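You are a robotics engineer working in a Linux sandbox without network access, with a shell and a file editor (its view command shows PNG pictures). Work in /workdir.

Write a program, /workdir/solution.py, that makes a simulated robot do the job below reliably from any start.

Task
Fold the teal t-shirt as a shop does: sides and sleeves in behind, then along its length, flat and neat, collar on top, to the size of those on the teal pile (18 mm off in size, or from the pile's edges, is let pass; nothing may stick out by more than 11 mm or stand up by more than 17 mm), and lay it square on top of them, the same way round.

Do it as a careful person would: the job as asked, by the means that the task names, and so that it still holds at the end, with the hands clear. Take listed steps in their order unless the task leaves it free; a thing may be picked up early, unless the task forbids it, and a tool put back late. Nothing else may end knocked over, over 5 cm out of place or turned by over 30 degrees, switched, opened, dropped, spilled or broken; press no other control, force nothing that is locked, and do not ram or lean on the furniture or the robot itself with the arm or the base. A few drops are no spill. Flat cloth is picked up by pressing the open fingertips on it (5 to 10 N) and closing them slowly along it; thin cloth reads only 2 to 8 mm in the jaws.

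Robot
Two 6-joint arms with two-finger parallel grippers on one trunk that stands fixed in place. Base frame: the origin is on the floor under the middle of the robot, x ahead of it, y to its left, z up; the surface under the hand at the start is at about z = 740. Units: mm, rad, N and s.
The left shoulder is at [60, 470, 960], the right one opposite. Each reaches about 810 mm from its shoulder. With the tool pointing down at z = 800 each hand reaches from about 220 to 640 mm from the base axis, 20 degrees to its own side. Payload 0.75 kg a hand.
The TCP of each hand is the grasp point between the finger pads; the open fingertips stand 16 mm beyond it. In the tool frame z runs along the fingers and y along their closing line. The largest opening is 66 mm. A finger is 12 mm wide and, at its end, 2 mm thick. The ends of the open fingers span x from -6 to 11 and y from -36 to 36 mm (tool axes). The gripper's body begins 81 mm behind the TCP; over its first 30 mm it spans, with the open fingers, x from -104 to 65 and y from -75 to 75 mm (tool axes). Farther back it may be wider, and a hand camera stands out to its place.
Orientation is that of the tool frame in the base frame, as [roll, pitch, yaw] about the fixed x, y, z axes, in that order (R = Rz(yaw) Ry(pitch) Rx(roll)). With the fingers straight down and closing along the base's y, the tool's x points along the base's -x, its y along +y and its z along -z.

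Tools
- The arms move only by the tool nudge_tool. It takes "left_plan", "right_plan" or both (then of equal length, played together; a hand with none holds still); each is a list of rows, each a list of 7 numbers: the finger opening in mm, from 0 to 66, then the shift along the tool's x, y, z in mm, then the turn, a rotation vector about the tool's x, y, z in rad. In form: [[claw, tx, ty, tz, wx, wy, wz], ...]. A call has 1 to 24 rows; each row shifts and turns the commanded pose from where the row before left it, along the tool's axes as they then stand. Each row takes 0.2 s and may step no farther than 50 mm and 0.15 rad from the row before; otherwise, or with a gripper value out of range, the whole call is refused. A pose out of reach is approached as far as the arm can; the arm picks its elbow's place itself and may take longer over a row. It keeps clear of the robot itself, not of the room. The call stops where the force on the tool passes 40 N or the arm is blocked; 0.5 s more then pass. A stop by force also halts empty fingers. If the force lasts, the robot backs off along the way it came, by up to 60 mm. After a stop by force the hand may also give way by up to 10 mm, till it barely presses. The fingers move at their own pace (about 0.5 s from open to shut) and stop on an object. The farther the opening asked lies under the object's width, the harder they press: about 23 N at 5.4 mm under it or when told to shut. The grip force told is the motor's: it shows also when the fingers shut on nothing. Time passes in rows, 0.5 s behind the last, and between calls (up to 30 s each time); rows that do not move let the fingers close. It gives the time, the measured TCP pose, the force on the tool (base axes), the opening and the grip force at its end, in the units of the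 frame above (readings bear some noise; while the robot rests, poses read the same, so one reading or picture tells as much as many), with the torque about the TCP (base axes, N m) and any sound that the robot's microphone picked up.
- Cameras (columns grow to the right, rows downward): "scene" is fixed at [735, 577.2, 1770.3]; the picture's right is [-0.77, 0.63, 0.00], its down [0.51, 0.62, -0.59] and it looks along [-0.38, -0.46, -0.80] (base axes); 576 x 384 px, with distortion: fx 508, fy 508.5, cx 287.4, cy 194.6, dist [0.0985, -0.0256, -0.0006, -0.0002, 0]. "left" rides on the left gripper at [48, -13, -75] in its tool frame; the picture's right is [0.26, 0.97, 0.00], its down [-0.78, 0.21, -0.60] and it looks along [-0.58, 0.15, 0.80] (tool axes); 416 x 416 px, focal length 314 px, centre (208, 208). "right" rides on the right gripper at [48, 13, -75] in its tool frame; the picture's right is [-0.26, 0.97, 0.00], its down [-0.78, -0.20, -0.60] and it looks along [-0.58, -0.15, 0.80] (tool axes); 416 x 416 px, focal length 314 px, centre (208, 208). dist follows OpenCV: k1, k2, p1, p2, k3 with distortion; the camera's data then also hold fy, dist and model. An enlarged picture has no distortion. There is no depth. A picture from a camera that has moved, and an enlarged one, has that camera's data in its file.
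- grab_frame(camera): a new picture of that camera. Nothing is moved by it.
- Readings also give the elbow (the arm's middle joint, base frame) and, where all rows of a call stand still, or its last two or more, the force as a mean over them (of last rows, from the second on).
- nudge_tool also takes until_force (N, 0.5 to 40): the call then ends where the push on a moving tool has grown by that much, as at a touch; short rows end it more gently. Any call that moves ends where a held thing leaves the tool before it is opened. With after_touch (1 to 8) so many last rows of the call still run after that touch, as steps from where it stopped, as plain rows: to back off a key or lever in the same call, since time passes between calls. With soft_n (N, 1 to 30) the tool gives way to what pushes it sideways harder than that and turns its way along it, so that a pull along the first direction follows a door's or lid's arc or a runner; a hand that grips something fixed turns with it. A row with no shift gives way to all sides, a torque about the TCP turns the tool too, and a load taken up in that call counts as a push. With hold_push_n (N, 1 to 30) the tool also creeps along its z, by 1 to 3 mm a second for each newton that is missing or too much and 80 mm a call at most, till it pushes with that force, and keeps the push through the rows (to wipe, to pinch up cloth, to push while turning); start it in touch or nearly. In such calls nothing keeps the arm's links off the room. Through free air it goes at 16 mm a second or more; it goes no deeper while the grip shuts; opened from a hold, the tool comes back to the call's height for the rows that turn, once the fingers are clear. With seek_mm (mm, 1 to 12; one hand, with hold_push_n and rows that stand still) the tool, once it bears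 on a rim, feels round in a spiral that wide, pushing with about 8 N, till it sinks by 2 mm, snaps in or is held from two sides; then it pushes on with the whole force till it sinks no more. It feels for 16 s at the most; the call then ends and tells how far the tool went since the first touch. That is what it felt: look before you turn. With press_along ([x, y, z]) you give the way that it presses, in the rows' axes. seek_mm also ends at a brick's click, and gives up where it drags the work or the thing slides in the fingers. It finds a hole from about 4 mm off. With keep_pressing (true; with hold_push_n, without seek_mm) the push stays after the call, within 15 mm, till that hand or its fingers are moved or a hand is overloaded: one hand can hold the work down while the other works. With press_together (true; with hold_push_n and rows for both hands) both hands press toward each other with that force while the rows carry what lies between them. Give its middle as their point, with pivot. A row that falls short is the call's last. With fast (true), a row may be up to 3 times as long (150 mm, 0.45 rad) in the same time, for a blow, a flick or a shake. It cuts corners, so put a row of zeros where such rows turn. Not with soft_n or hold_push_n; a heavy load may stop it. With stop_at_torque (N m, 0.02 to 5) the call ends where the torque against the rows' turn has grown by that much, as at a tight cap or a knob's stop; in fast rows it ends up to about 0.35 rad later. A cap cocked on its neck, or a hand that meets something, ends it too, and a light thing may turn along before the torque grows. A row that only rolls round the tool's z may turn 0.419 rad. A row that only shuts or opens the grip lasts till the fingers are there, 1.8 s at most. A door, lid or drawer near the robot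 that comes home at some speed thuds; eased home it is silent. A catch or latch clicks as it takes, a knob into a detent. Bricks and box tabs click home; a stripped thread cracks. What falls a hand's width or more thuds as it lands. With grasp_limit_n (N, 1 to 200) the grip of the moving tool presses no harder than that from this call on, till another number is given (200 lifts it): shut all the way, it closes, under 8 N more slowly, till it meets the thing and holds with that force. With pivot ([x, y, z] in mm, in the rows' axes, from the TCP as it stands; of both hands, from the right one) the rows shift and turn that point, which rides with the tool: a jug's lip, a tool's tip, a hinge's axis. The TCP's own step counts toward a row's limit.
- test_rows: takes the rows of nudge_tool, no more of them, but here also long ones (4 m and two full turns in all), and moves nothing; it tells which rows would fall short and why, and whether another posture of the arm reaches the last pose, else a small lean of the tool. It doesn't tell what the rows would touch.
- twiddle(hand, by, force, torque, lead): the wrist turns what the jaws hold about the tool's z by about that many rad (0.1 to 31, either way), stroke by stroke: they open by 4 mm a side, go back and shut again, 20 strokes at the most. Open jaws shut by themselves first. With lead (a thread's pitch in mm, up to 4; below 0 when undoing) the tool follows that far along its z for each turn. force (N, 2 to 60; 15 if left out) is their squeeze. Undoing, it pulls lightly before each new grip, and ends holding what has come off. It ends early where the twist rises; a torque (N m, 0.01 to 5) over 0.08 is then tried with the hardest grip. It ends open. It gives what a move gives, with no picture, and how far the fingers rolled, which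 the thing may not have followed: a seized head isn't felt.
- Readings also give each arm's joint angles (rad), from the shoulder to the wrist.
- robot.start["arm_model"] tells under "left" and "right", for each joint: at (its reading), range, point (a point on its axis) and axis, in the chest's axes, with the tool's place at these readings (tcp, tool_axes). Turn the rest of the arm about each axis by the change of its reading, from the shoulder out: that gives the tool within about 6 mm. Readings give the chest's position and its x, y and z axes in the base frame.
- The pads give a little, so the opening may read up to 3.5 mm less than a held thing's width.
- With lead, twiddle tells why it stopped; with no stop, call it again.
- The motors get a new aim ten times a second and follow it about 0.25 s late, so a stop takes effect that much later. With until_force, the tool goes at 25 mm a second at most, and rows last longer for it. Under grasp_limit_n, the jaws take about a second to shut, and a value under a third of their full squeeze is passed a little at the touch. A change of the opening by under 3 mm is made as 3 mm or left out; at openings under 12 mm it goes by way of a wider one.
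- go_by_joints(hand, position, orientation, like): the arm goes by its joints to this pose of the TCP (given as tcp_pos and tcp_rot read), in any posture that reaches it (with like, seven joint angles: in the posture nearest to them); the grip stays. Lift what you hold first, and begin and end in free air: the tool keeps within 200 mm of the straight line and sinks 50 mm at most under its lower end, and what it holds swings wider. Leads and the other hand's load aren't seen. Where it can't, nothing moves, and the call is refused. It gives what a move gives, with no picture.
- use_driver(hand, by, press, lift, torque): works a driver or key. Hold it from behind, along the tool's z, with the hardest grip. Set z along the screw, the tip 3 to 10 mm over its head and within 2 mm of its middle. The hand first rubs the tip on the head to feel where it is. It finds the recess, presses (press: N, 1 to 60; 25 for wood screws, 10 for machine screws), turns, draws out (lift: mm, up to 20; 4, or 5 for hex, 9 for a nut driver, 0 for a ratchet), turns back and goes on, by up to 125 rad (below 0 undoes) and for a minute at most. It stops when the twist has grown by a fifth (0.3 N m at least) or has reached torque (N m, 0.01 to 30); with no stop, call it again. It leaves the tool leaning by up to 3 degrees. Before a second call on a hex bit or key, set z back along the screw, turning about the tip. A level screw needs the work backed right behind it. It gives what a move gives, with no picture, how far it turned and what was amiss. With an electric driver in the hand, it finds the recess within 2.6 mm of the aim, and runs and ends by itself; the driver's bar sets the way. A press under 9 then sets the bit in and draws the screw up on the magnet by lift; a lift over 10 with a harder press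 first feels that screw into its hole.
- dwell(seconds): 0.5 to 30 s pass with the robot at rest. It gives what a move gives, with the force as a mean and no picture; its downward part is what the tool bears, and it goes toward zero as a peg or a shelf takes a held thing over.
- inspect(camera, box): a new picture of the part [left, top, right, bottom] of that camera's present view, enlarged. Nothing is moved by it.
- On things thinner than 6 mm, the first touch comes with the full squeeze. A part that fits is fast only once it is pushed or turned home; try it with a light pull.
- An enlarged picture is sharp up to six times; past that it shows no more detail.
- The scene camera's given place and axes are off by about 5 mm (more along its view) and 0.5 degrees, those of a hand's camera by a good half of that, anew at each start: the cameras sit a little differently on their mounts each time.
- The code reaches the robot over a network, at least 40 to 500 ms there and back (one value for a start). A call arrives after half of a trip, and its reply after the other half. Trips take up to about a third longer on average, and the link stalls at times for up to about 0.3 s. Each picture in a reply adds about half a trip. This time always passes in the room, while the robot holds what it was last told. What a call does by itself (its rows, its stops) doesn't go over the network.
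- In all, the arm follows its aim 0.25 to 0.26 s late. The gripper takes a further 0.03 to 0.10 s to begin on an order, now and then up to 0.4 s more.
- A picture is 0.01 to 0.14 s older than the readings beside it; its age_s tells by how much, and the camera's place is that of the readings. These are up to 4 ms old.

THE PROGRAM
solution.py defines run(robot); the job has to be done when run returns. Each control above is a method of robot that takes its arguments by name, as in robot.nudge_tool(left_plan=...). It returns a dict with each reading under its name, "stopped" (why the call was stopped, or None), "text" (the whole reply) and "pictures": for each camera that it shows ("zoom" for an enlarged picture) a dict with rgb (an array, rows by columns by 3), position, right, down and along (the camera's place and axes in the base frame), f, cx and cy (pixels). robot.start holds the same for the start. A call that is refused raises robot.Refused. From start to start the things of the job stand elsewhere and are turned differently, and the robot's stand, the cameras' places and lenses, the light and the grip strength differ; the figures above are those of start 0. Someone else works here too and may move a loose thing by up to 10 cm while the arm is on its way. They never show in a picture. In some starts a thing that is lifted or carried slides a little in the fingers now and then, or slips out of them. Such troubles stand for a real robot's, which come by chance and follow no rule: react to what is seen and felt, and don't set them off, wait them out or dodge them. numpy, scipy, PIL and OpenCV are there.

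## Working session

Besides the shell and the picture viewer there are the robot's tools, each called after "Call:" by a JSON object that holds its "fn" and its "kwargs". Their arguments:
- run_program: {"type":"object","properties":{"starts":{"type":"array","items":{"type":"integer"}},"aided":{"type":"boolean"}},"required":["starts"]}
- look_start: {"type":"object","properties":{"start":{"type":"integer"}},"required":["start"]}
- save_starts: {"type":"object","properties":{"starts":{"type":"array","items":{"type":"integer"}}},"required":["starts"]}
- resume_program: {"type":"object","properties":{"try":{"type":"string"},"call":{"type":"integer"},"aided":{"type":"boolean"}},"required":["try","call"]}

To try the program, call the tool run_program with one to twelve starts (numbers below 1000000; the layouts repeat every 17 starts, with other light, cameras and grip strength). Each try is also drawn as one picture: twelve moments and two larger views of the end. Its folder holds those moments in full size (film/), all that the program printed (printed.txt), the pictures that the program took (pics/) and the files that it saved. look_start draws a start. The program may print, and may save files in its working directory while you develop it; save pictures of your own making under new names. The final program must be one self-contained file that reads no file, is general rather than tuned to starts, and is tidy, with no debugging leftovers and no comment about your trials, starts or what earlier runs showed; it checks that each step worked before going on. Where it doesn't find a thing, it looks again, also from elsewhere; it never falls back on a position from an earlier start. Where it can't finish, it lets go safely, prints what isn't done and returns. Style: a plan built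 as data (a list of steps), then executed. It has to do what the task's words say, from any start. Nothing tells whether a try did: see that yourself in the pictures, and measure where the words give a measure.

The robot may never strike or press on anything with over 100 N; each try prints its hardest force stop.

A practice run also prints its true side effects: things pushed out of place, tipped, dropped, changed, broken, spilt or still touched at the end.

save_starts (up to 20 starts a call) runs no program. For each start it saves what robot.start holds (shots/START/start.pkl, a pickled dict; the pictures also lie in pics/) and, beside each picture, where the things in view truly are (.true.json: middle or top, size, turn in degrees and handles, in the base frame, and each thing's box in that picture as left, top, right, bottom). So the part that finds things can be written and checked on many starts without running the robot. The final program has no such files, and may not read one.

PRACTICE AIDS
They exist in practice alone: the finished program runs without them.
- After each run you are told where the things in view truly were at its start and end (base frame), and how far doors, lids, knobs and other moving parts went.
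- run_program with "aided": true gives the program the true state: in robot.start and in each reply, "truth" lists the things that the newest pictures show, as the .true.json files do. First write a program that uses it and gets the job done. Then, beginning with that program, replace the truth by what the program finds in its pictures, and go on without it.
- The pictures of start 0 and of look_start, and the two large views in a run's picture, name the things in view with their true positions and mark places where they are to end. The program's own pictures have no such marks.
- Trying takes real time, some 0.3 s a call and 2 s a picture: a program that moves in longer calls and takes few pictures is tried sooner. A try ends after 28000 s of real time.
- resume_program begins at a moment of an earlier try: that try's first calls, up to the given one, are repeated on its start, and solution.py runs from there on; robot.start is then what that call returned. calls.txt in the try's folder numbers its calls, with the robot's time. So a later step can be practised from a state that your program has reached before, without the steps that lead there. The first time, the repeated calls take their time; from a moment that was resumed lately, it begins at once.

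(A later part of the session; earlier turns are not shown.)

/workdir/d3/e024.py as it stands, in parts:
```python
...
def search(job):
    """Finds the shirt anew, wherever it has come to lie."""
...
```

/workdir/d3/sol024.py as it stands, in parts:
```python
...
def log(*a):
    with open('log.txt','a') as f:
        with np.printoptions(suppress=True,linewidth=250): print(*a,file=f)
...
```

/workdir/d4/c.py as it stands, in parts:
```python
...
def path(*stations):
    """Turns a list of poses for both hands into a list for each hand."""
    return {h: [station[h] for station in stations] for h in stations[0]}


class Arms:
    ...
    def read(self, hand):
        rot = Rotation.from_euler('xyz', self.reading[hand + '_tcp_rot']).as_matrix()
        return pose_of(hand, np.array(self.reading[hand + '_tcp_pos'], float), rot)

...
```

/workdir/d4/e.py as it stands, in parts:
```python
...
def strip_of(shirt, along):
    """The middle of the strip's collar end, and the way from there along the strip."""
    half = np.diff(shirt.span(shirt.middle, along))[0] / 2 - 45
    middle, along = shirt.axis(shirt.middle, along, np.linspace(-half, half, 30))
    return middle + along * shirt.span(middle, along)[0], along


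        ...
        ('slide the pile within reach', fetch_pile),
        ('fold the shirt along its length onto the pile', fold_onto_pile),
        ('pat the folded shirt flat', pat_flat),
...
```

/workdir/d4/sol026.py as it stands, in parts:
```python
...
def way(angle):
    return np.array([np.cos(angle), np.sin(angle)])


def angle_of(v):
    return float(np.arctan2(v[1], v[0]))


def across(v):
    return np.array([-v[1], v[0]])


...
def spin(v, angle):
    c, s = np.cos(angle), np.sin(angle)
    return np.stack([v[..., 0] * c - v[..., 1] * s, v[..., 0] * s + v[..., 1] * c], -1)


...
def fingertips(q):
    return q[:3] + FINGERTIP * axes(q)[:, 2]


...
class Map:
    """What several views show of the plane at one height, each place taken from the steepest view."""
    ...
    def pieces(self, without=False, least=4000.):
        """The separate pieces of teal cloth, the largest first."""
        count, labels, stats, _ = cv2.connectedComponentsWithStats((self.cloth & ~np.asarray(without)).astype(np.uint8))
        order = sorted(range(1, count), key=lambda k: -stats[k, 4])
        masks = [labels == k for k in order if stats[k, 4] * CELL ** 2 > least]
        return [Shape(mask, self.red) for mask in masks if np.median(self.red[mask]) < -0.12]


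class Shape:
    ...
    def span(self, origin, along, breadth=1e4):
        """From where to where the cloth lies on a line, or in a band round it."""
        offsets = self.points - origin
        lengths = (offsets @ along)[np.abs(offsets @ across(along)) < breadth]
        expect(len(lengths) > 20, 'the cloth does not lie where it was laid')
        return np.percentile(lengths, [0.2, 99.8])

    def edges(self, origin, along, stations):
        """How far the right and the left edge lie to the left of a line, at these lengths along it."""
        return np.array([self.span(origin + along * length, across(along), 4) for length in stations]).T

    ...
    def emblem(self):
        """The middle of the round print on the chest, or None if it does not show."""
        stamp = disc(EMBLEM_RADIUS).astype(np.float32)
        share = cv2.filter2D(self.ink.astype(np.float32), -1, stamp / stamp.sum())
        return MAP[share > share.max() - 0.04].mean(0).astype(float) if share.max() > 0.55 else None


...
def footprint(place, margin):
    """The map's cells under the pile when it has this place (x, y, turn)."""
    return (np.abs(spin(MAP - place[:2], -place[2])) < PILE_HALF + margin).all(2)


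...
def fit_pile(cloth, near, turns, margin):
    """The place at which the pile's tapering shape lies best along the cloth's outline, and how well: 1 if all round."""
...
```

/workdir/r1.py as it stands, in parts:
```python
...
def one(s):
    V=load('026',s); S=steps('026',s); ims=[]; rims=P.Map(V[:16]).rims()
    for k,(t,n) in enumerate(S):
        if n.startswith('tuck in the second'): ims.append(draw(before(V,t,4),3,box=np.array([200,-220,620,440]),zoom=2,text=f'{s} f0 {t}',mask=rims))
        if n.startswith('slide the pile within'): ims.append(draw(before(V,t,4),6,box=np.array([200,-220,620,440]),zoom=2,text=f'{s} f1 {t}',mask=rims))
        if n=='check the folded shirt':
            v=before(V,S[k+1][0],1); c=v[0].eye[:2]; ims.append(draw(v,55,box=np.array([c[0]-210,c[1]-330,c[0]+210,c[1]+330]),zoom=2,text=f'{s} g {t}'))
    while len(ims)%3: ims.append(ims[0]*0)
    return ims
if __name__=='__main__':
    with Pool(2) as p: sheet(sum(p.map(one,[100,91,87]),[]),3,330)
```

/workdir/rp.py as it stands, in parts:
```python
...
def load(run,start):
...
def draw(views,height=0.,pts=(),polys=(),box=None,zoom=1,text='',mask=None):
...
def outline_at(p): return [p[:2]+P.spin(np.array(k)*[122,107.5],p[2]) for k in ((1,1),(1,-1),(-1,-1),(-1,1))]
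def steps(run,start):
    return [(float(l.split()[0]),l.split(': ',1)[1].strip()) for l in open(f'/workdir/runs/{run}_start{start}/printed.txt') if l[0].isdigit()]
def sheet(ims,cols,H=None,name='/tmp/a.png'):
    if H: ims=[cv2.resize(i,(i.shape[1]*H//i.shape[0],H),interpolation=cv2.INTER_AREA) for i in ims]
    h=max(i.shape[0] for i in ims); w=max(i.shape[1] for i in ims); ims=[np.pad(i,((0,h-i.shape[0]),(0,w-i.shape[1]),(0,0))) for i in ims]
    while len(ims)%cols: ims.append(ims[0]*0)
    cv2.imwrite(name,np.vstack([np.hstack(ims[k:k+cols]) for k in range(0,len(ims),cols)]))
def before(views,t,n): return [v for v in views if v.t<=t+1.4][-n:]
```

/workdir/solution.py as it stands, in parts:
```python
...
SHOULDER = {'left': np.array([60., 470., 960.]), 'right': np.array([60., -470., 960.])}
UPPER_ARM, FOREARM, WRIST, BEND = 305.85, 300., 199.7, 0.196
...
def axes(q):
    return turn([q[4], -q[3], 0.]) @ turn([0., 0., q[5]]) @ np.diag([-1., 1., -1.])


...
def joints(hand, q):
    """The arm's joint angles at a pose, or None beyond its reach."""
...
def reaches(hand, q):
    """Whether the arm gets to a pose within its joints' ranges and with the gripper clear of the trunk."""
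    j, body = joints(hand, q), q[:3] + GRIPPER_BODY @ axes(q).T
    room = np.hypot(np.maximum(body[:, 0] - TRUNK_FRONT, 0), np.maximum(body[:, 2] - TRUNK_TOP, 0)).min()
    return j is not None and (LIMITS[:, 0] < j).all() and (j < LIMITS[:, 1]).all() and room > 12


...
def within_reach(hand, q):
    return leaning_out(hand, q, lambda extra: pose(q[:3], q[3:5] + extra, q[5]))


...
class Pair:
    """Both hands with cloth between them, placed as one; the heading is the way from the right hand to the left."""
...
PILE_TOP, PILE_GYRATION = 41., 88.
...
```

View /tmp/a.png

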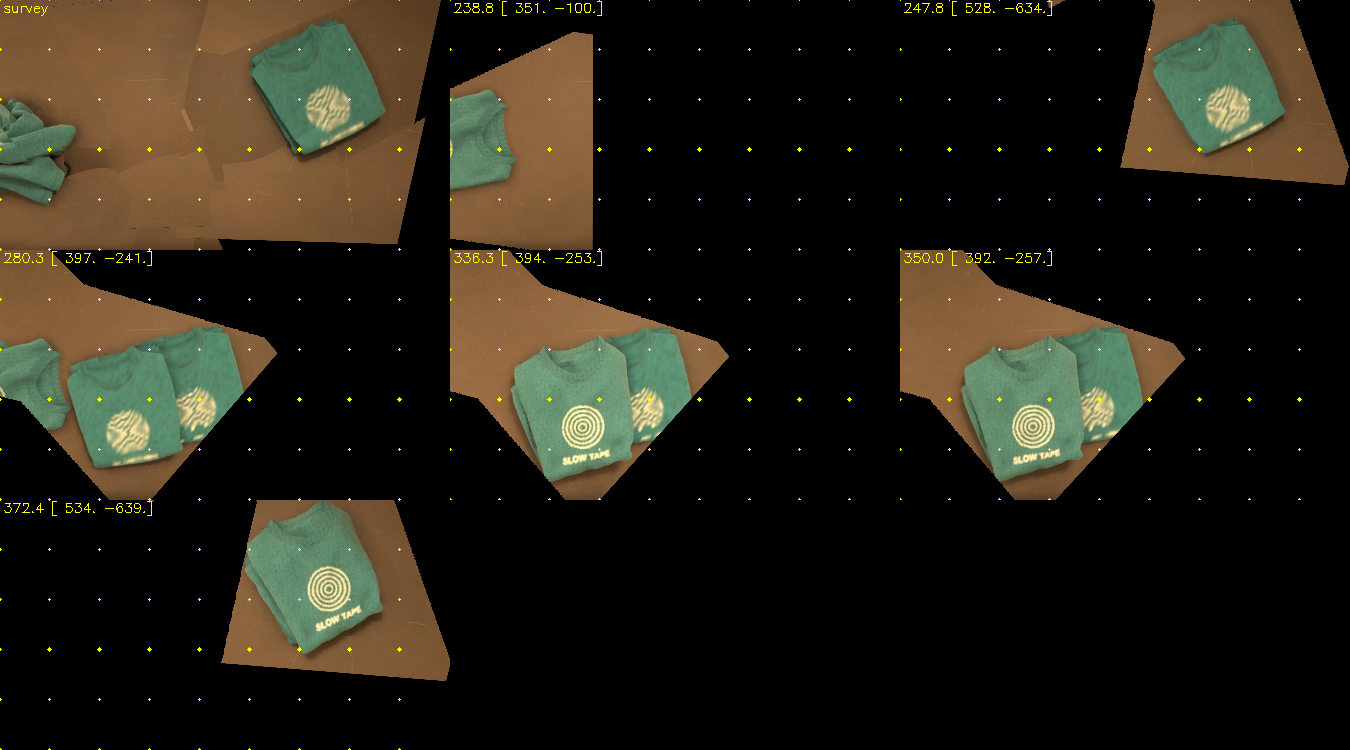

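```bash
cd /workdir; cat > ph.py <<'EOF'
import re,glob,sys,numpy as np
sys.path.insert(0,'.'); import solution as P
np.set_printoptions(suppress=True,precision=1,linewidth=220)
for f in sorted(glob.glob('runs/02[2-5]_start*/log.txt')):
    L=open(f).read().split('\n')
    for i,l in enumerate(L):
        if l.startswith('PUSH'):
            out=[]
            for m in L[i+1:i+16]:
                if m.startswith('PILE') or 'view' in m: break
                g=re.search(r'\| r \[(.*?)\] \[(.*?)\] err \[(.*?)\] F \[(.*?)\]',m)
                if g:
                    p,o,e,F=[np.array(x.replace(',',' ').split(),float) for x in g.groups()]; z=P.fingertips(np.r_[p,o])[2]-740
                    if z<45: out.append(f'{z:.0f}/{e[2]:.0f}/{F[2]:.0f}'+('!' if 'stopped' in m else ''))
            print(f[5:16],re.sub(r'\s+',' ',l[5:]).split(']')[0],' '.join(out))
EOF
python3 ph.py
```

```text
022_start0/ [ 521.92 -532.93 -0.16 22/-0/1 4/-3/6 6/-1/2 4/-2/2 4/-2/7
022_start0/ [ 449.97 -375.7 0.91 24/2/2 5/0/1 4/-0/2 4/-0/3 4/-0/4
022_start0/ [ 378.96 -247.52 0.35 29/7/2 7/7/0 4/4/3 4/5/6 5/5/4 5/5/7 4/5/5
022_start0/ [ 528.5 -632.01 0.31 16/-6/-0 6/-6/2 4/-8/0 4/-8/0
022_start10 [ 500.18 -445.34 0.16 21/-1/1 6/-1/1 2/-5/2 1/-5/8 1/-5/8
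022_start10 [ 431.65 -317.1 0.8  25/3/0 6/3/1 2/-1/7 2/-0/7
022_start10 [ 394.73 -243.68 0.29 28/6/0 6/6/0 2/2/11 2/3/8
022_start10 [ 459.08 -329.65 0.78 26/4/0 5/4/1 1/-1/2!
022_start10 [ 459.68 -329.21 0.77 30/8/2 6/9/1 1/4/3!
022_start10 [ 463.95 -340.78 0.69 32/10/1 3/8/1 1/5/4 1/5/9
022_start11 [ 447.81 -386.37 -0.42 18/-5/1 6/-6/1 1/-10/2 1/-10/4
022_start11 [ 383.49 -361.84 -0.17 30/8/1 6/7/2 3/5/-1!
022_start11 [ 386.14 -346.89 -0.08 28/6/1 6/6/2 3/3/6 3/3/2
022_start11 [ 376.03 -248.31 0.21 30/8/1 5/7/1 3/5/2 3/5/4 3/5/0 3/5/1
022_start11 [ 414.6 -538.14 -0.01 30/8/1 3/5/-0 3/4/6 3/4/10 3/4/7
022_start13 [ 457.98 -572.02 -0.35 20/-3/1 4/-5/2 3/-6/9 3/-6/2 3/-6/8
022_start13 [ 422.69 -344.15 0.64 23/1/2 6/0/0 4/-2/8 4/-2/9
022_start13 [ 383.29 -245.43 0.34 28/6/1 6/5/0 4/3/2 4/3/7 4/3/9 4/3/14 4/3/11
022_start13 [ 444.41 -661.18 -0.08 19/-4/0 3/-7/1 3/-7/1 3/-7/6
022_start16 [ 497.91 -505.77 0.53 22/1/0 4/-1/1 3/-2/0 3/-2/2 2/-3/2 2/-3/4
022_start16 [ 390.46 -246.81 0.29 30/8/1 7/9/0 2/4/6 2/5/8 4/6/5 3/6/6
022_start2/ [ 468.57 -453.68 0.43 19/-4/1 8/-2/0 4/-6/4 4/-6/6 4/-6/7
022_start2/ [ 390.39 -250.94 0.3  29/7/-0 6/7/1 4/4/4 4/4/1 4/4/7
022_start7/ [ 392.06 -413.14 -0.27 23/1/2 6/2/3 2/-3/1 1/-3/2 1/-4/4
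022_start7/ [ 385.68 -250.15 0.26 32/10/0 6/10/1 0/4/2 0/4/4 0/4/6
022_start9/ [ 507.92 -526.17 -0.09 20/-2/0 4/-3/1 2/-5/4 1/-6/2 1/-6/9
022_start9/ [ 429.5 -339.29 0.86 25/3/0 5/3/1 2/-0/7 2/-0/6
022_start9/ [ 388.22 -246.64 0.3  31/9/1 4/8/0 1/5/2 2/5/10 3/6/11 4/8/5 4/8/6
022_start9/ [ 516.25 -618.95 0.3  13/-9/1 3/-11/5 3/-12/2 2/-12/3
023_start34 [ 522.43 -532.86 -0.16 20/-2/1 6/-2/9 7/-1/1 7/-2/7 7/-1/5
023_start34 [ 453.77 -374.03 0.89 26/4/1 7/4/2 6/3/3 5/3/3 5/2/2
023_start34 [ 380.58 -242.89 0.35 33/11/2 6/11/1 6/11/2 6/11/-0 6/11/4
023_start34 [ 478.74 -396.55 0.81 30/8/1 6/8/3 7/9/4 7/9/5 7/9/8
023_start37 [ 408.17 -642.51 -0.44 17/-5/1 3/-9/1 1/-10/3 2/-10/5 2/-10/-0 2/-10/3
023_start37 [ 410.68 -298.41 0.45 26/4/2 6/4/1 2/-0/3 2/-0/3
023_start37 [ 389.44 -251.08 0.3  29/7/0 2/3/5 2/3/4 3/4/-1 2/3/6 3/3/6 2/3/9
023_start39 [ 417.39 -682.62 -0.24 15/-7/1 5/-8/3 4/-9/1 3/-10/3 3/-10/2 3/-10/0 3/-10/6
023_start39 [ 406.32 -255.91 0.26 24/2/1 10/7/1 1/-2/3 1/-2/2
023_start39 [ 381.51 -262.91 0.25 31/8/1 6/8/1 4/6/5 4/6/4 4/6/0 4/6/6 4/6/6
023_start41 [ 390.44 -412.06 -0.27 20/-3/2 7/-2/2 2/-7/1 2/-7/0 1/-8/3
023_start41 [ 388.9 -255.66 0.22 27/5/1 5/4/1 1/0/6 2/1/2 2/1/4
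023_start42 [ 483.02 -500.31 -0.39 16/-6/0 10/-1/2 -0/-12/-1 1/-11/-0
023_start42 [ 371.41 -457.8 -0.29 28/6/1 6/6/1 2/2/4 2/2/2 2/2/6
023_start42 [ 383.25 -261. 0.23 27/5/0 5/3/1 3/1/5 3/1/3 3/1/8 2/1/9
023_start42 [ 479.4 -617.67 0.28 18/-4/1 4/-6/1 2/-9/1 2/-9/1
023_start44 [ 501.32 -444. 0.17 19/-3/1 7/-3/1 6/-3/2 5/-4/9 5/-4/3
023_start44 [ 431.97 -321.2 0.78 27/5/1 6/5/1 5/3/2 4/3/2
023_start44 [ 388.99 -244.46 0.35 29/7/2 5/6/0 5/6/2 5/6/5 5/6/10 5/6/1
023_start44 [ 542.99 -537.16 0.56 13/-9/2 9/-6/0 13/-2/1 13/-2/3
023_start45 [ 446.1 -386.66 -0.42 18/-4/1 4/-7/4 4/-7/-1 4/-7/2
023_start45 [ 378.2 -360.58 -0.35 31/9/2 8/10/1 3/5/2 3/5/1 3/5/2
023_start45 [ 382.74 -237.57 0.21 29/7/0 2/3/7 4/4/6 4/4/5 4/5/6 4/5/2
023_start45 [ 421.63 -501.56 0.14 24/1/2 5/0/0 3/-2/-1 3/-2/1
023_start46 [ 548.5 -499.39 0.08 16/-6/0 6/-7/-1 8/-5/7 11/-2/5 11/-2/4
023_start46 [ 456.81 -343.48 0.96 29/7/1 5/6/2 4/4/4 4/5/4
023_start46 [ 396.11 -243.94 0.32 33/10/5 18/22/19 19/23/9 21/25/8 22/26/7 23/27/4
023_start46 [ 476.27 -548.52 0.05 21/-1/1 6/-1/0 4/-2/4! 18/5/3!
023_start46 [ 519.6 -543.55 0.12 30/7/1 5/6/1 3/5/7! 6/1/1 3/4/20
023_start46 [ 557.42 -543.07 0.09 17/-5/0 7/-5/1 4/-8/4 3/-8/2
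023_start48 [ 507.93 -546.43 -0.48 21/-1/0 6/-1/1 1/-6/3 2/-5/4 2/-5/6
023_start48 [ 462.61 -368.69 0.84 25/3/1 7/4/1 3/-1/4 3/-1/3 3/-0/3
023_start48 [ 387.6 -241.22 0.34 31/9/0 5/8/0 3/6/6 3/6/3 3/6/-0 2/5/2 2/5/4
023_start48 [ 483.33 -668.37 -0.01 20/-2/0 1/-7/1 2/-7/0 2/-7/2
024_start51 [ 522.13 -533.76 -0.16 19/-3/2 5/-5/1 4/-5/2 4/-5/7 4/-5/6
024_start51 [ 450.38 -373.07 0.89 28/5/1 6/5/0 5/4/2 4/3/2 4/4/4
024_start51 [ 378.5 -240.66 0.35 29/7/1 7/8/0 4/5/6 5/6/4 5/6/7 5/6/4 5/6/0
024_start51 [ 529.23 -642.33 0.31 14/-8/1 7/-6/4 5/-9/-1 5/-9/0
024_start53 [ 470.19 -456.32 0.42 20/-2/1 6/-3/1 5/-4/2 4/-4/2 5/-4/5
024_start53 [ 391.05 -244.91 0.27 30/8/1 6/8/1 5/6/8 5/7/0 6/7/4
024_start54 [ 409.35 -642.7 -0.44 17/-5/1 2/-9/3 2/-9/-2 2/-9/-1 2/-9/2 3/-9/4
024_start54 [ 408.94 -309.47 0.45 28/6/1 5/5/2 4/4/8 4/4/6
024_start54 [ 385.47 -252.31 0.26 26/4/1 6/4/2 2/0/5 2/-0/5 2/-0/1 2/0/9 2/-0/9
024_start54 [ 440.98 -644.5 -0.41 25/3/2 7/4/0 1/-3/5 -0/-3/7
024_start58 [ 392.08 -412.14 -0.26 23/0/1 5/-1/1 2/-4/2 1/-5/7 1/-5/1
024_start58 [ 388.85 -240.66 0.21 36/14/1 6/13/1 2/9/4 2/9/0 2/9/5
024_start59 [ 484.55 -501.6 -0.39 16/-6/1 6/-5/1 2/-10/0 2/-10/2
024_start59 [ 373.84 -460.3 -0.28 31/9/0 6/9/1 3/6/6 4/7/5 4/7/4
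024_start59 [ 380.22 -256.41 0.23 29/7/0 6/7/1 5/5/4 4/5/3 4/5/7 4/5/10
024_start59 [ 490.82 -623.63 0.23 14/-8/1 6/-8/1 4/-10/-1 4/-11/0
024_start62 [ 448.46 -385.62 -0.41 18/-4/0 2/-8/3 1/-9/0 1/-9/2
024_start62 [ 384.79 -360.28 -0.16 30/8/1 8/9/1 4/5/0 4/5/6
024_start62 [ 377.31 -251.86 0.24 32/10/0 7/11/0 5/9/7 4/8/8 4/8/2 4/8/6
024_start62 [ 414.65 -553.89 0.01 24/2/0 6/1/2 3/-1/1 4/-1/-1 3/-1/0
024_start63 [ 550.02 -499.41 0.08 13/-10/1 5/-11/1 3/-13/-0 3/-13/4 3/-13/4
024_start63 [ 456.83 -350.45 0.93 29/7/1 7/7/1 3/4/2 3/4/0 3/4/3
024_start63 [ 388.85 -240.52 0.35 30/8/1 7/8/1 3/5/3 3/5/5 3/5/4 4/5/6
024_start63 [ 490.75 -523.6 0.28 24/2/0 6/1/0 4/0/14! 9/-2/1 3/-2/9
024_start65 [ 507.97 -546.76 -0.48 20/-2/-0 6/-2/0 -0/-8/2 1/-8/6 1/-8/6
024_start65 [ 470.1 -378.15 0.7  27/5/1 6/5/1 2/1/3 2/1/1 2/1/4
024_start65 [ 392.29 -253.64 0.33 29/7/1 7/7/1 3/4/3 3/4/-1 3/4/1 2/3/3 2/3/1
024_start65 [ 472.45 -686.34 -0.01 21/-1/0 4/-4/1 -0/-8/3 1/-7/3 1/-7/2
024_start67 [ 498.7 -505.77 0.53 16/-7/1 7/-6/2 6/-7/4 6/-7/1 5/-8/1 5/-8/1
024_start67 [ 385.58 -245.87 0.31 28/5/1 5/5/2 4/3/3 5/4/6 6/5/4 6/5/4
024_start67 [ 518.76 -486.33 0.5  16/-6/1 10/-2/1 4/-8/7 4/-8/7
025_start68 [ 522.1 -533.04 -0.16 19/-4/0 5/-5/5 6/-4/1 5/-5/6 5/-5/6
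025_start68 [ 449.96 -376.16 0.92 26/4/1 5/3/1 5/2/4 5/2/-1 4/2/1
025_start69 [ 457.02 -520.57 0.54 26/4/1 3/0/4 2/0/3 2/-0/2 2/-0/2 2/-0/4
025_start69 [ 360.96 -249.8 0.32 26/4/2 6/3/1 2/-1/2 2/-1/4
025_start69 [ 415.52 -332.11 0.53 30/7/1 7/8/0 5/6/7 6/7/5
025_start70 [ 468.76 -454.2 0.44 22/-0/-0 6/-0/0 3/-3/2 3/-3/1 3/-3/4
025_start72 [ 378.46 -666.24 0.39 14/-8/1 7/-7/1 8/-7/5 11/-3/3 14/-0/5 14/-0/1
025_start72 [ 385.24 -404.47 -0.27 28/6/0 5/5/0 4/3/5 4/4/3 4/3/5
025_start74 [ 525.63 -637.91 0.49 14/-7/1 9/-4/1 3/-11/1 3/-10/1 3/-11/3 3/-11/1 3/-11/3
025_start77 [ 508.21 -525.95 -0.1  19/-4/1 3/-7/4 2/-8/2 1/-9/4 1/-9/5
025_start77 [ 431.39 -358.49 0.88 29/7/0 6/6/1 2/3/2 3/3/-1
025_start78 [ 503.47 -445.84 0.17 22/-0/1 6/-1/1 5/-1/2 5/-1/5 5/-1/6
025_start78 [ 427.2 -324.77 0.87 26/4/2 6/3/0 4/2/-0 4/2/0
025_start79 [ 446.64 -386.03 -0.41 21/-2/0 9/1/1 1/-7/1 1/-7/2
025_start79 [ 383.66 -360.48 -0.17 33/11/1 6/10/1 3/7/3! 2/1/10 2/6/22
025_start80 [ 549.44 -499.33 0.08 13/-9/0 6/-9/1 4/-12/1 4/-12/3 4/-12/3
025_start80 [ 454.92 -348.87 0.93 27/5/1 7/6/1 4/2/0 3/2/2
025_start81 [ 457.91 -572.42 -0.35 19/-4/-0 4/-6/1 3/-7/2 3/-6/4 3/-6/7
025_start81 [ 434.26 -384.34 0.55 23/1/-0 7/1/1 3/-2/-1 3/-3/2 3/-2/3
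025_start83 [ 531.62 -694.65 -0.38 18/-4/2 7/-3/2 3/-8/1 3/-8/0 3/-8/2 3/-8/2
025_start83 [ 440.17 -343.77 0.85 34/11/1 6/11/2 3/8/3 4/9/4
025_start84 [ 497.8 -505.61 0.53 18/-4/1 6/-5/2 5/-5/3 5/-5/1 4/-6/1 4/-6/3
```

```bash
cd /workdir; cat > r3.py <<'EOF'
from rp import *
from multiprocessing import Pool
def one(s):
    V=load('026',s); S=steps('026',s); ims=[]; out=[]
    for k,(t,n) in enumerate(S):
        if n.startswith('slide the pile within'):
            vs=before(V,t,4); sh=P.Map(vs,6).pieces()[0]; collar,along=P.strip_of(sh,P.way(np.pi/2+P.STRIP_TURN))
            e=sh.edges(collar,along,np.arange(50,451,50)); em=sh.emblem()
            out.append(f'{s} collar {collar.round()} ang {P.angle_of(along)-np.pi/2:.2f} widths {np.diff(e,axis=0)[0].round()} em {P.spin(em-collar,-P.angle_of(along)).round()}')
            a=draw(vs,6,box=np.array([230,-170,560,380]),zoom=2,text=f'{s} f1 {t}')
        if n.startswith('fold the shirt'):
            v=before(V,t,1); m=np.any([p.mask for p in P.Map(v,36).pieces(least=15000)],0); pile,fit=P.fit_pile(m,np.array([*v[0].eye[:2],.25]),np.arange(-.1,.6,.025),0)
        if n=='check the folded shirt':
            v=before(V,S[k+1][0],1); c=pile[:2]; b=draw(v,53,box=np.array([c[0]-165,c[1]-165,c[0]+165,c[1]+165]),zoom=2,text=f'{s} g {t}',polys=[outline_at(pile)])
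            p=P.Map(v,53).pieces(~P.footprint(pile,70),15000)[0]; u=P.way(pile[2]); e=p.edges(c,u,np.arange(-90,91,30))
            out.append(f'    pile {pile.round(2)} fit {fit:.2f} R {e[0].round()} L {e[1].round()} ends {p.span(c,u).round()} em {P.spin(p.emblem()-c,-pile[2]).round()}')
            ims.append(np.hstack([a[:328],b[:328]]))
    return ims,out
if __name__=='__main__':
    with Pool(2) as p: R=p.map(one,[85,87,88,89,90,91,92,93,97,98,99])
    sheet(sum([r[0] for r in R],[]),2,290); print('\n'.join(sum([r[1] for r in R],[])))
EOF
time python3 r3.py
```

```text
85 collar [ 426. -122.] ang 0.16 widths [185. 186. 184. 181. 182. 185. 187. 189. 187.] em [166.  -8.]
    pile [ 380.49 -247.15    0.35] fit 0.65 R [ -87.  -95. -101. -108. -113. -112. -104.] L [ 91.  99. 103. 105. 104. 102.  95.] ends [-126.  117.] em [-41.   3.]
87 collar [ 427. -112.] ang 0.17 widths [187. 185. 179. 178. 179. 182. 185. 190. 191.] em [166.  -0.]
    pile [ 387.39 -244.73    0.28] fit 0.68 R [ -88.  -92.  -97. -104. -107. -108. -110.] L [ 97. 106. 114. 118. 122. 124. 119.] ends [-119.  124.] em [-35.   2.]
87 collar [421. -97.] ang 0.15 widths [189. 188. 184. 184. 186. 188. 190. 190. 188.] em [165.   8.]
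    pile [ 391.6  -224.33    0.28] fit 0.67 R [ -89. -100. -106. -110. -114. -120. -121.] L [ 99. 106. 111. 114. 115. 111. 106.] ends [-123.  122.] em [-40. -21.]
88 collar [ 428. -128.] ang 0.18 widths [181. 184. 181. 179. 178. 180. 183. 187. 186.] em [164. -10.]
    pile [ 380.82 -254.47    0.32] fit 0.67 R [ -88.  -92.  -99. -107. -111. -113. -112.] L [ 95.  97.  97.  98. 100. 101.  96.] ends [-124.  122.] em [-36.   9.]
89 collar [ 426. -115.] ang 0.15 widths [190. 184. 179. 178. 180. 183. 187. 187. 187.] em [167.  -7.]
    pile [ 375.7  -246.08    0.2 ] fit 0.70 R [ -87.  -94. -102. -106. -110. -115. -116.] L [ 93.  98. 104. 106. 108. 104.  97.] ends [-118.  125.] em [-35.   5.]
90 collar [ 430. -112.] ang 0.16 widths [194. 191. 185. 184. 187. 187. 189. 191. 187.] em [164.  -7.]
    pile [ 379.93 -243.99    0.27] fit 0.67 R [ -92. -100. -105. -108. -112. -117. -114.] L [ 97.  97.  97. 100. 101. 103.  94.] ends [-121.  119.] em [-34.   3.]
91 collar [ 434. -118.] ang 0.17 widths [188. 198. 181. 177. 177. 182. 186. 187. 187.] em [165.  -2.]
    pile [ 385.8  -255.27    0.26] fit 0.51 R [-146. -176. -176. -176. -176. -176. -176.] L [ 96. 102. 108. 112. 115. 114. 100.] ends [-124.  118.] em [-41.  -1.]
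92 collar [ 429. -126.] ang 0.17 widths [187. 183. 181. 182. 183. 187. 189. 190. 192.] em [167.  -7.]
    pile [ 388.38 -256.88    0.2 ] fit 0.69 R [ -89.  -91.  -95. -100. -104. -106. -105.] L [101. 106. 109. 111. 111. 111. 111.] ends [-122.  125.] em [-35.   7.]
93 collar [ 436. -117.] ang 0.20 widths [191. 186. 182. 183. 182. 187. 187. 186. 185.] em [168.  -4.]
    pile [ 382.46 -253.8     0.23] fit 0.72 R [ -92. -100. -106. -108. -112. -117. -113.] L [ 95.  99. 101. 100. 102. 104.  94.] ends [-121.  124.] em [-35.  -4.]
97 collar [ 430. -126.] ang 0.18 widths [190. 187. 180. 179. 179. 182. 184. 189. 190.] em [168.  -4.]
    pile [ 392.28 -252.14    0.34] fit 0.66 R [ -88.  -93.  -96.  -97.  -98. -100. -101.] L [ 92.  99. 103. 109. 110. 115. 115.] ends [-122.  126.] em [-32.   4.]
98 collar [ 427. -121.] ang 0.15 widths [179. 177. 172. 173. 174. 179. 183. 188. 189.] em [164.  -2.]
    pile [ 378.15 -247.9     0.33] fit 0.66 R [-88. -93. -97. -98. -98. -95. -95.] L [ 91.  99. 101. 104. 107. 112. 109.] ends [-126.  118.] em [-40.   1.]
99 collar [ 425. -110.] ang 0.18 widths [185. 182. 174. 173. 172. 179. 184. 188. 190.] em [155.  -9.]
    pile [ 384.58 -233.15    0.34] fit 0.67 R [-87. -93. -96. -98. -98. -97. -91.] L [ 96. 104. 114. 115. 117. 119. 119.] ends [-125.  122.] em [-31.  14.]
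real	0m31.739s
user	1m1.447s
sys	0m0.912s
```

View /tmp/a.png

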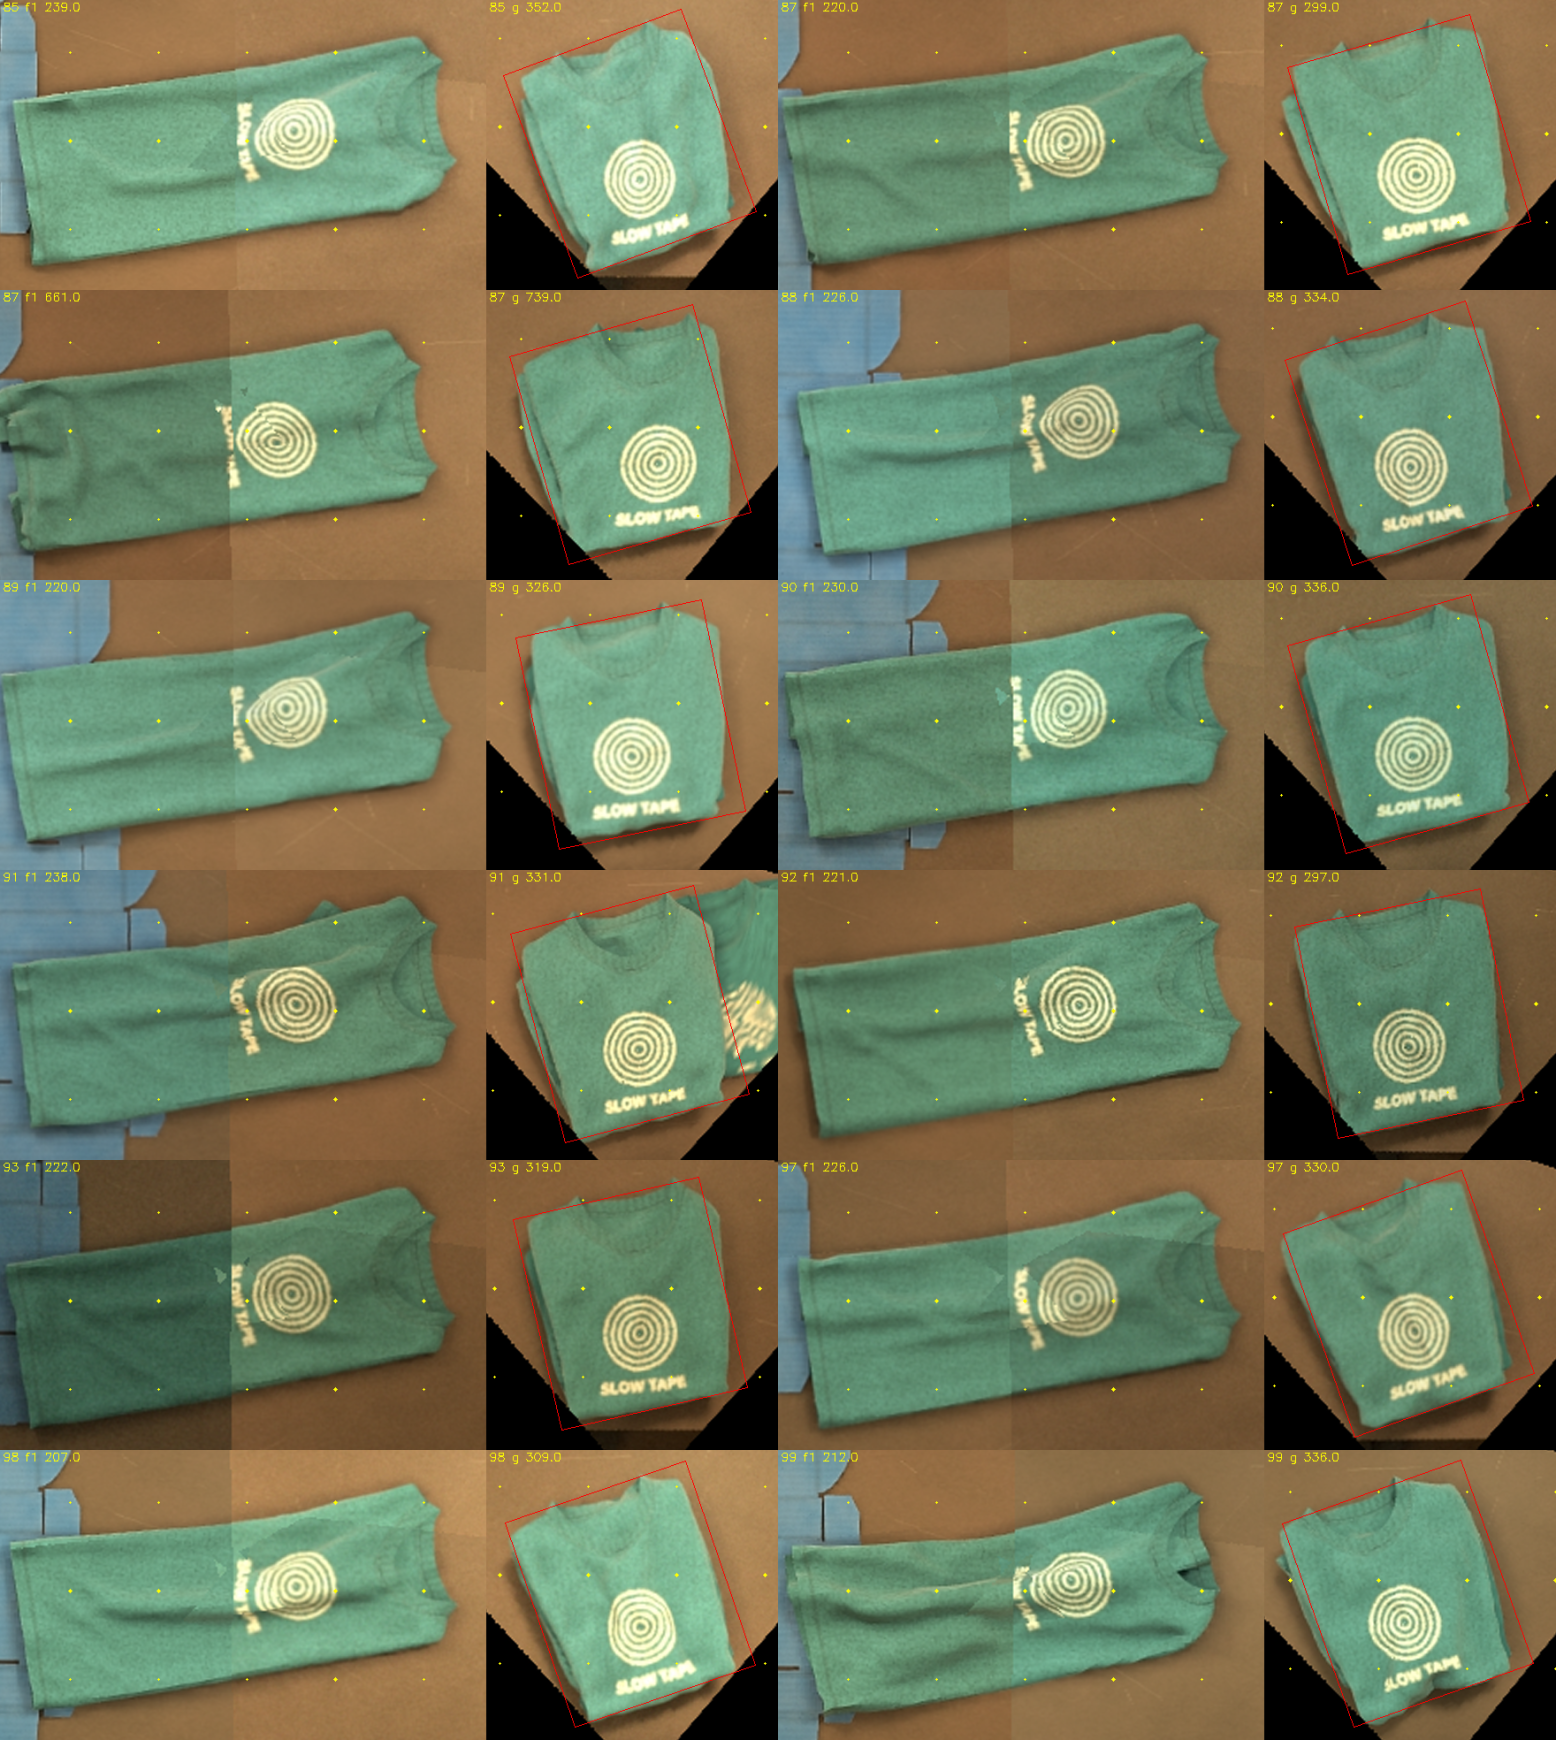

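```bash
cd /workdir; cat > r4.py <<'EOF'
from rp import *
V=load('026',91); ims=[]
for v in V:
    if v.t>392:
        im=np.ascontiguousarray(v.rgb[...,::-1]); cv2.putText(im,f'{v.t} {v.hand}',(3,22),0,0.8,(0,255,255),2); ims.append(im)
sheet(ims,8,196)
V=load('026',100); vs=before(V,247,4); sh=P.Map(vs,6).pieces()[0]; collar,along=P.strip_of(sh,P.way(np.pi/2+P.STRIP_TURN)); line=-P.across(along)
c=collar+248*along; print(collar,along,c+47*line,c-47*line)
pts=[c+s*47*line+k*30*along for s in (1,-1) for k in (1,-1)]
b=np.array([230,-170,560,380])
sheet([draw(V[:16],0,box=b,zoom=2,pts=pts),draw(vs,6,box=b,zoom=2,pts=pts)],2,name='/tmp/b.png')
EOF
python3 r4.py; grep -H -A6 'STEP fold the shirt' runs/0{19,2?}_start{15,32,83,66,49}/log.txt 2>/dev/null | grep TAKE | cut -c1-200; grep -H 'PAIR\|pinch miss' runs/025_start83/log.txt | tail -4
```

```text
[ 427.35 -120.88] [-0.15  0.99] [436.34 131.37] [343.42 117.17]
runs/019_start32/log.txt-TAKE left [440. 121.] -2.89 0 [447.65 123.68 757.64  -0.52  -0.19  -2.79]
runs/019_start32/log.txt-TAKE right [345. 106.] 0.15 0 [334.47 104.72 756.03   0.71   0.11   0.15]
runs/025_start83/log.txt-TAKE left [436. 132.] (array([443.15, 133.54, 758.04,  -0.48,  -0.13,  -2.88]), np.True_, [0])
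runs/025_start83/log.txt-TAKE right [343. 113.] (array([332.79, 110.53, 755.6 ,   0.73,   0.19,   0.26]), np.True_, [0])
runs/025_start83/log.txt:PAIR [470.8 133.8] 429.8 1.725
runs/025_start83/log.txt:   pinch miss left [2.6 2.6 6.8] gap 6.6
runs/025_start83/log.txt:   pinch miss right [3.5 6.3 4.5] gap 6.7
runs/025_start83/log.txt:PAIR [392.6 126.9] 92.6 0.158
```

View /tmp/a.png

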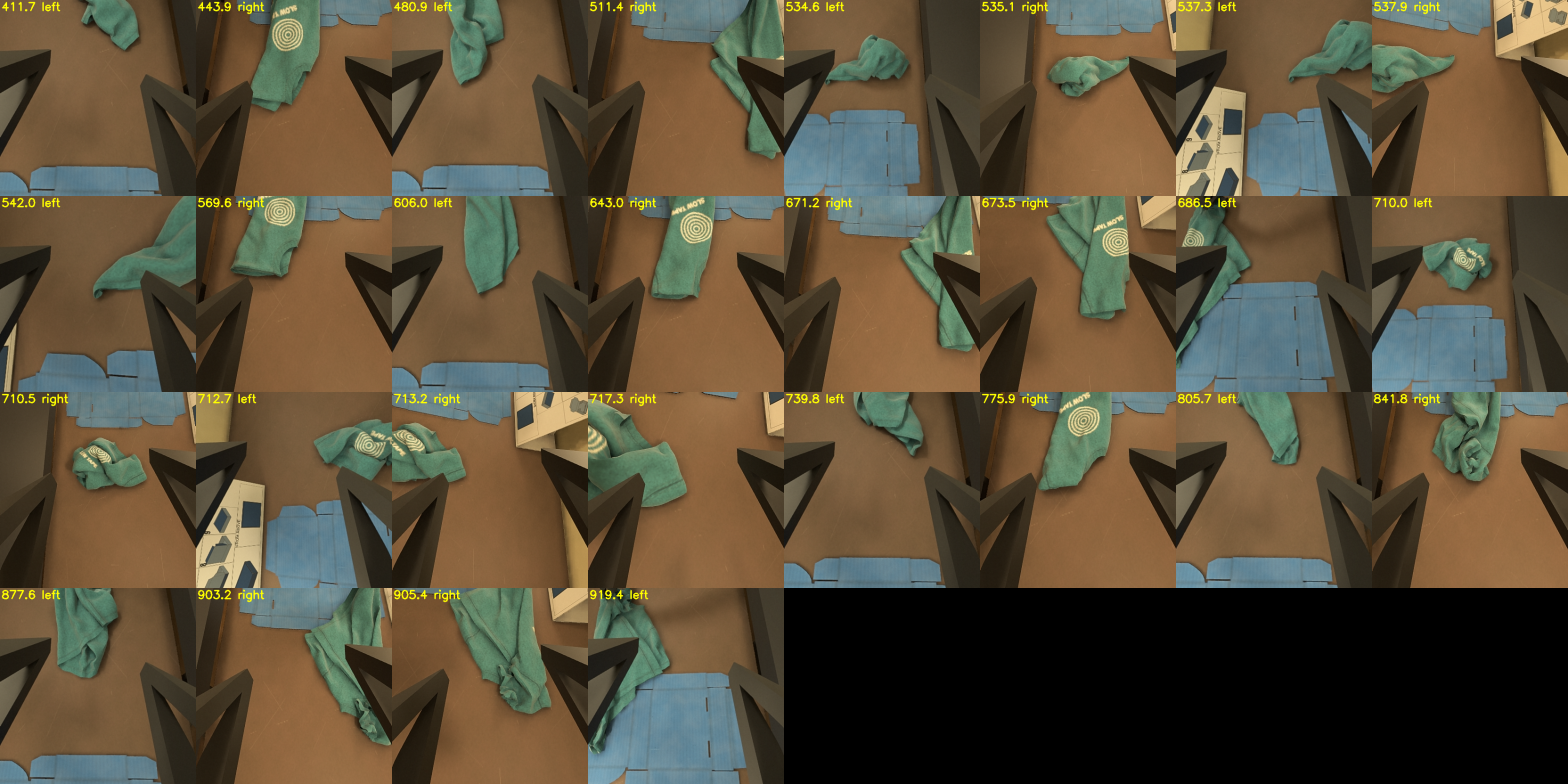

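View /tmp/b.png

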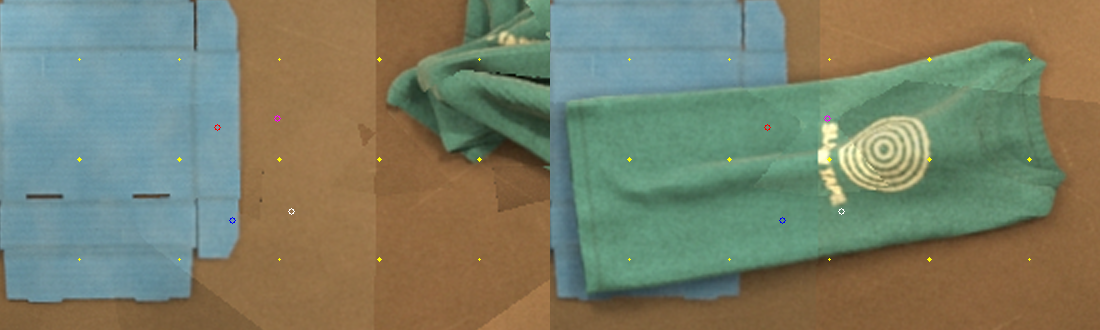

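```bash
cd /workdir; cat > r5.py <<'EOF'
import numpy as np, solution as P
from solution import *
np.set_printoptions(suppress=True,precision=2,linewidth=200)
class A:
    def where(s,h): return {'left':np.array([443.15,133.54,758.04,-0.48,-0.13,-2.88]),'right':np.array([332.79,110.53,755.6,0.73,0.19,0.26])}[h]
pair=Pair(A())
def short(q):
    q=within_reach('left',q); j=joints('left',q)
    if j is None: return f'X{np.linalg.norm(q[:3]-WRIST*axes(q)[:,2]-SHOULDER["left"])-605:.0f}'
    return f'{np.linalg.norm(q[3:5]):.2f}'+('' if reaches('left',q) else '*')
for y in (-250,-260,-270,-280,-290):
  for x,a in ((385,.2),(385,.28),(385,.35),(395,.35)):
    place=np.array([x,y,a]); forward=way(a); heading=a+np.pi/2+.04; end=place[:2]-forward*(240/2-26)+across(forward)*2
    def both(middle,heading,height,forward=0.,slack=1.):
        reached=-pair(middle,heading,height,forward,(0.5,0.5),slack=slack)['left'][3:5]@way(heading)
        return pair(middle,heading,height,forward,(0.5,max(reached,0.76)),slack=slack)
    def over(ahead,height,tilt=0.,slack=1.): return both(end+forward*ahead,heading,PILE_TOP+height,tilt,slack)
    hang=next((d for d in range(236,200,-4) if reaches('left',over(d,272)['left'])),200)
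    tilt=next((t for t in np.arange(0.35,-0.3,-0.05) if reaches('left',over(-22,15,t)['left'])),-0.3)
    qs=[over(hang,252)]+[over(hang*s,h,max(tilt,.35*s)) for s,h in ((0.89,203),(0.64,138),(0.36,74),(0.16,40))]+[over(0,22,tilt)]
    print(y,x,a,'hang',hang,'tilt',round(tilt,2),[short(q['left']) for q in qs],[int(reaches('right',q['right'])) for q in qs])
EOF
time python3 r5.py; grep -H 'FETCHED\|HANG\|TILT' runs/02[45]_start*/log.txt | cut -d: -f2- | paste - - - | cut -c1-150
```

```text
-250 385 0.2 hang 236 tilt 0.2 ['1.32', '1.14', '0.93', '0.78', '0.71', '0.69'] [1, 1, 1, 1, 1, 1]
-250 385 0.28 hang 236 tilt 0.15 ['1.21', '1.08', '0.90', '0.78', '0.74', '0.73'] [1, 1, 1, 1, 1, 1]
-250 385 0.35 hang 236 tilt 0.0 ['1.13', '1.03', '0.88', '0.77', '0.74', '0.74'] [1, 1, 1, 1, 1, 1]
-250 395 0.35 hang 236 tilt 0.1 ['1.17', '1.07', '0.90', '0.79', '0.79', '0.78'] [1, 1, 1, 1, 1, 1]
-260 385 0.2 hang 232 tilt 0.15 ['1.40', '1.20', '0.96', '0.82', '0.76', '0.74'] [1, 1, 1, 1, 1, 1]
-260 385 0.28 hang 236 tilt 0.1 ['1.29', '1.14', '0.94', '0.81', '0.79', '0.79'] [1, 1, 1, 1, 1, 1]
-260 385 0.35 hang 236 tilt 0.0 ['1.19', '1.09', '0.94', '0.83', '0.80', '0.82'] [1, 1, 1, 1, 1, 1]
-260 395 0.35 hang 236 tilt 0.0 ['1.23', '1.13', '0.96', '0.85', '0.82', '0.84'] [1, 1, 1, 1, 1, 1]
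-270 385 0.2 hang 200 tilt 0.1 ['1.34', '1.20', '1.00', '0.85', '0.81', '0.79'] [1, 1, 1, 1, 1, 1]
-270 385 0.28 hang 236 tilt 0.05 ['1.37', '1.21', '1.02', '0.87', '0.84', '0.84'] [1, 1, 1, 1, 1, 1]
-270 385 0.35 hang 236 tilt -0.1 ['1.25', '1.15', '1.00', '0.89', '0.88', '0.91'] [1, 1, 1, 1, 1, 1]
-270 395 0.35 hang 236 tilt -0.3 ['1.31', '1.19', '1.02', '0.91', '0.90', '1.09'] [1, 1, 1, 1, 1, 1]
-280 385 0.2 hang 200 tilt 0.0 ['1.46*', '1.28', '1.06', '0.91', '0.86', '0.86'] [1, 1, 1, 1, 1, 1]
-280 385 0.28 hang 204 tilt -0.2 ['1.35', '1.23', '1.06', '0.93', '0.92', '1.00'] [1, 1, 1, 1, 1, 1]
-280 385 0.35 hang 236 tilt -0.3 ['1.33', '1.23', '1.05', '0.95', '0.96', '1.39*'] [1, 1, 1, 1, 1, 1]
-280 395 0.35 hang 220 tilt -0.3 ['1.35', '1.24', '1.07', '0.99', '1.00', '1.39*'] [1, 1, 1, 1, 1, 1]
-290 385 0.2 hang 200 tilt -0.3 ['1.66*', '1.38*', '1.14', '0.99', '0.96', '1.40*'] [1, 1, 1, 1, 1, 1]
-290 385 0.28 hang 200 tilt -0.3 ['1.43*', '1.31', '1.12', '1.01', '1.02', '1.40*'] [1, 1, 1, 1, 1, 1]
-290 385 0.35 hang 200 tilt -0.3 ['1.34', '1.26', '1.11', '1.03', '1.16*', '1.39*'] [1, 1, 1, 1, 1, 1]
-290 395 0.35 hang 200 tilt -0.3 ['1.40*', '1.30', '1.15', '1.07', '1.40*', '1.39*'] [1, 1, 1, 1, 1, 1]
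FETCHED [ 378.5  -240.66    0.35] [ 388.   -236.51    0.22] 13	HANG 236	TILT -0.3
FETCHED [ 391.05 -244.91    0.27] [ 388.   -237.65    0.22] 8	HANG 236	TILT 0.05
FETCHED [ 385.47 -252.31    0.26] [ 388.   -246.45    0.22] 6	HANG 236	TILT -0.05
FETCHED [ 388.85 -240.66    0.21] [ 388.   -240.51    0.22] 1	HANG 236	TILT 0.1
FETCHED [ 380.22 -256.41    0.23] [ 388.   -247.66    0.22] 11	HANG 236	TILT -0.05
FETCHED [ 377.31 -251.86    0.24] [ 388.   -240.7     0.22] 14	HANG 236	TILT -0.15
FETCHED [ 388.85 -240.52    0.35] [ 388.   -240.62    0.22] 9	HANG 236	TILT -0.15
FETCHED [ 392.29 -253.64    0.33] [ 388.   -251.96    0.22] 9	HANG 236	TILT 0.0
FETCHED [ 385.58 -245.87    0.31] [ 388.   -239.25    0.22] 9	HANG 236	TILT -0.15
FETCHED [ 374.17 -243.7     0.34] [ 388.   -243.92    0.22] 16	HANG 236	TILT -0.25
FETCHED [ 383.25 -241.81    0.3 ] [ 388.   -237.49    0.22] 8	HANG 236	TILT -0.05
FETCHED [ 389.81 -254.34    0.29] [ 388.   -245.56    0.22] 10	HANG 236	TILT 0.1
FETCHED [ 388.12 -245.14    0.19] [ 388.   -239.64    0.22] 5	HANG 236	TILT 0.25
FETCHED [ 381.94 -264.5     0.27] [ 388.   -255.01    0.22] 11	HANG 236	TILT 0.0
FETCHED [ 376.08 -250.78    0.34] [ 388.   -247.16    0.22] 14	HANG 236	TILT -0.25
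FETCHED [ 375.79 -228.69    0.35] [ 388.   -223.87    0.22] 15	HANG 236	TILT -0.2
FETCHED [ 378.44 -263.67    0.23] [ 388.   -247.37    0.22] 17	HANG 236	TILT 0.0
FETCHED [ 388.03 -246.54    0.35] [ 388.   -242.57    0.22] 10	HANG 236	TILT -0.05
FETCHED [ 379.8  -259.15    0.33] [ 388.   -254.32    0.22] 12	HANG 236	TILT -0.2
FETCHED [ 386.52 -247.54    0.34] [ 388.   -242.58    0.22] 10	HANG 236	TILT -0.1
FETCHED [ 384.93 -244.83    0.29] [ 388.   -236.93    0.22] 9	HANG 236	TILT -0.05
real	0m2.831s
user	0m2.963s
sys	0m0.064s
```

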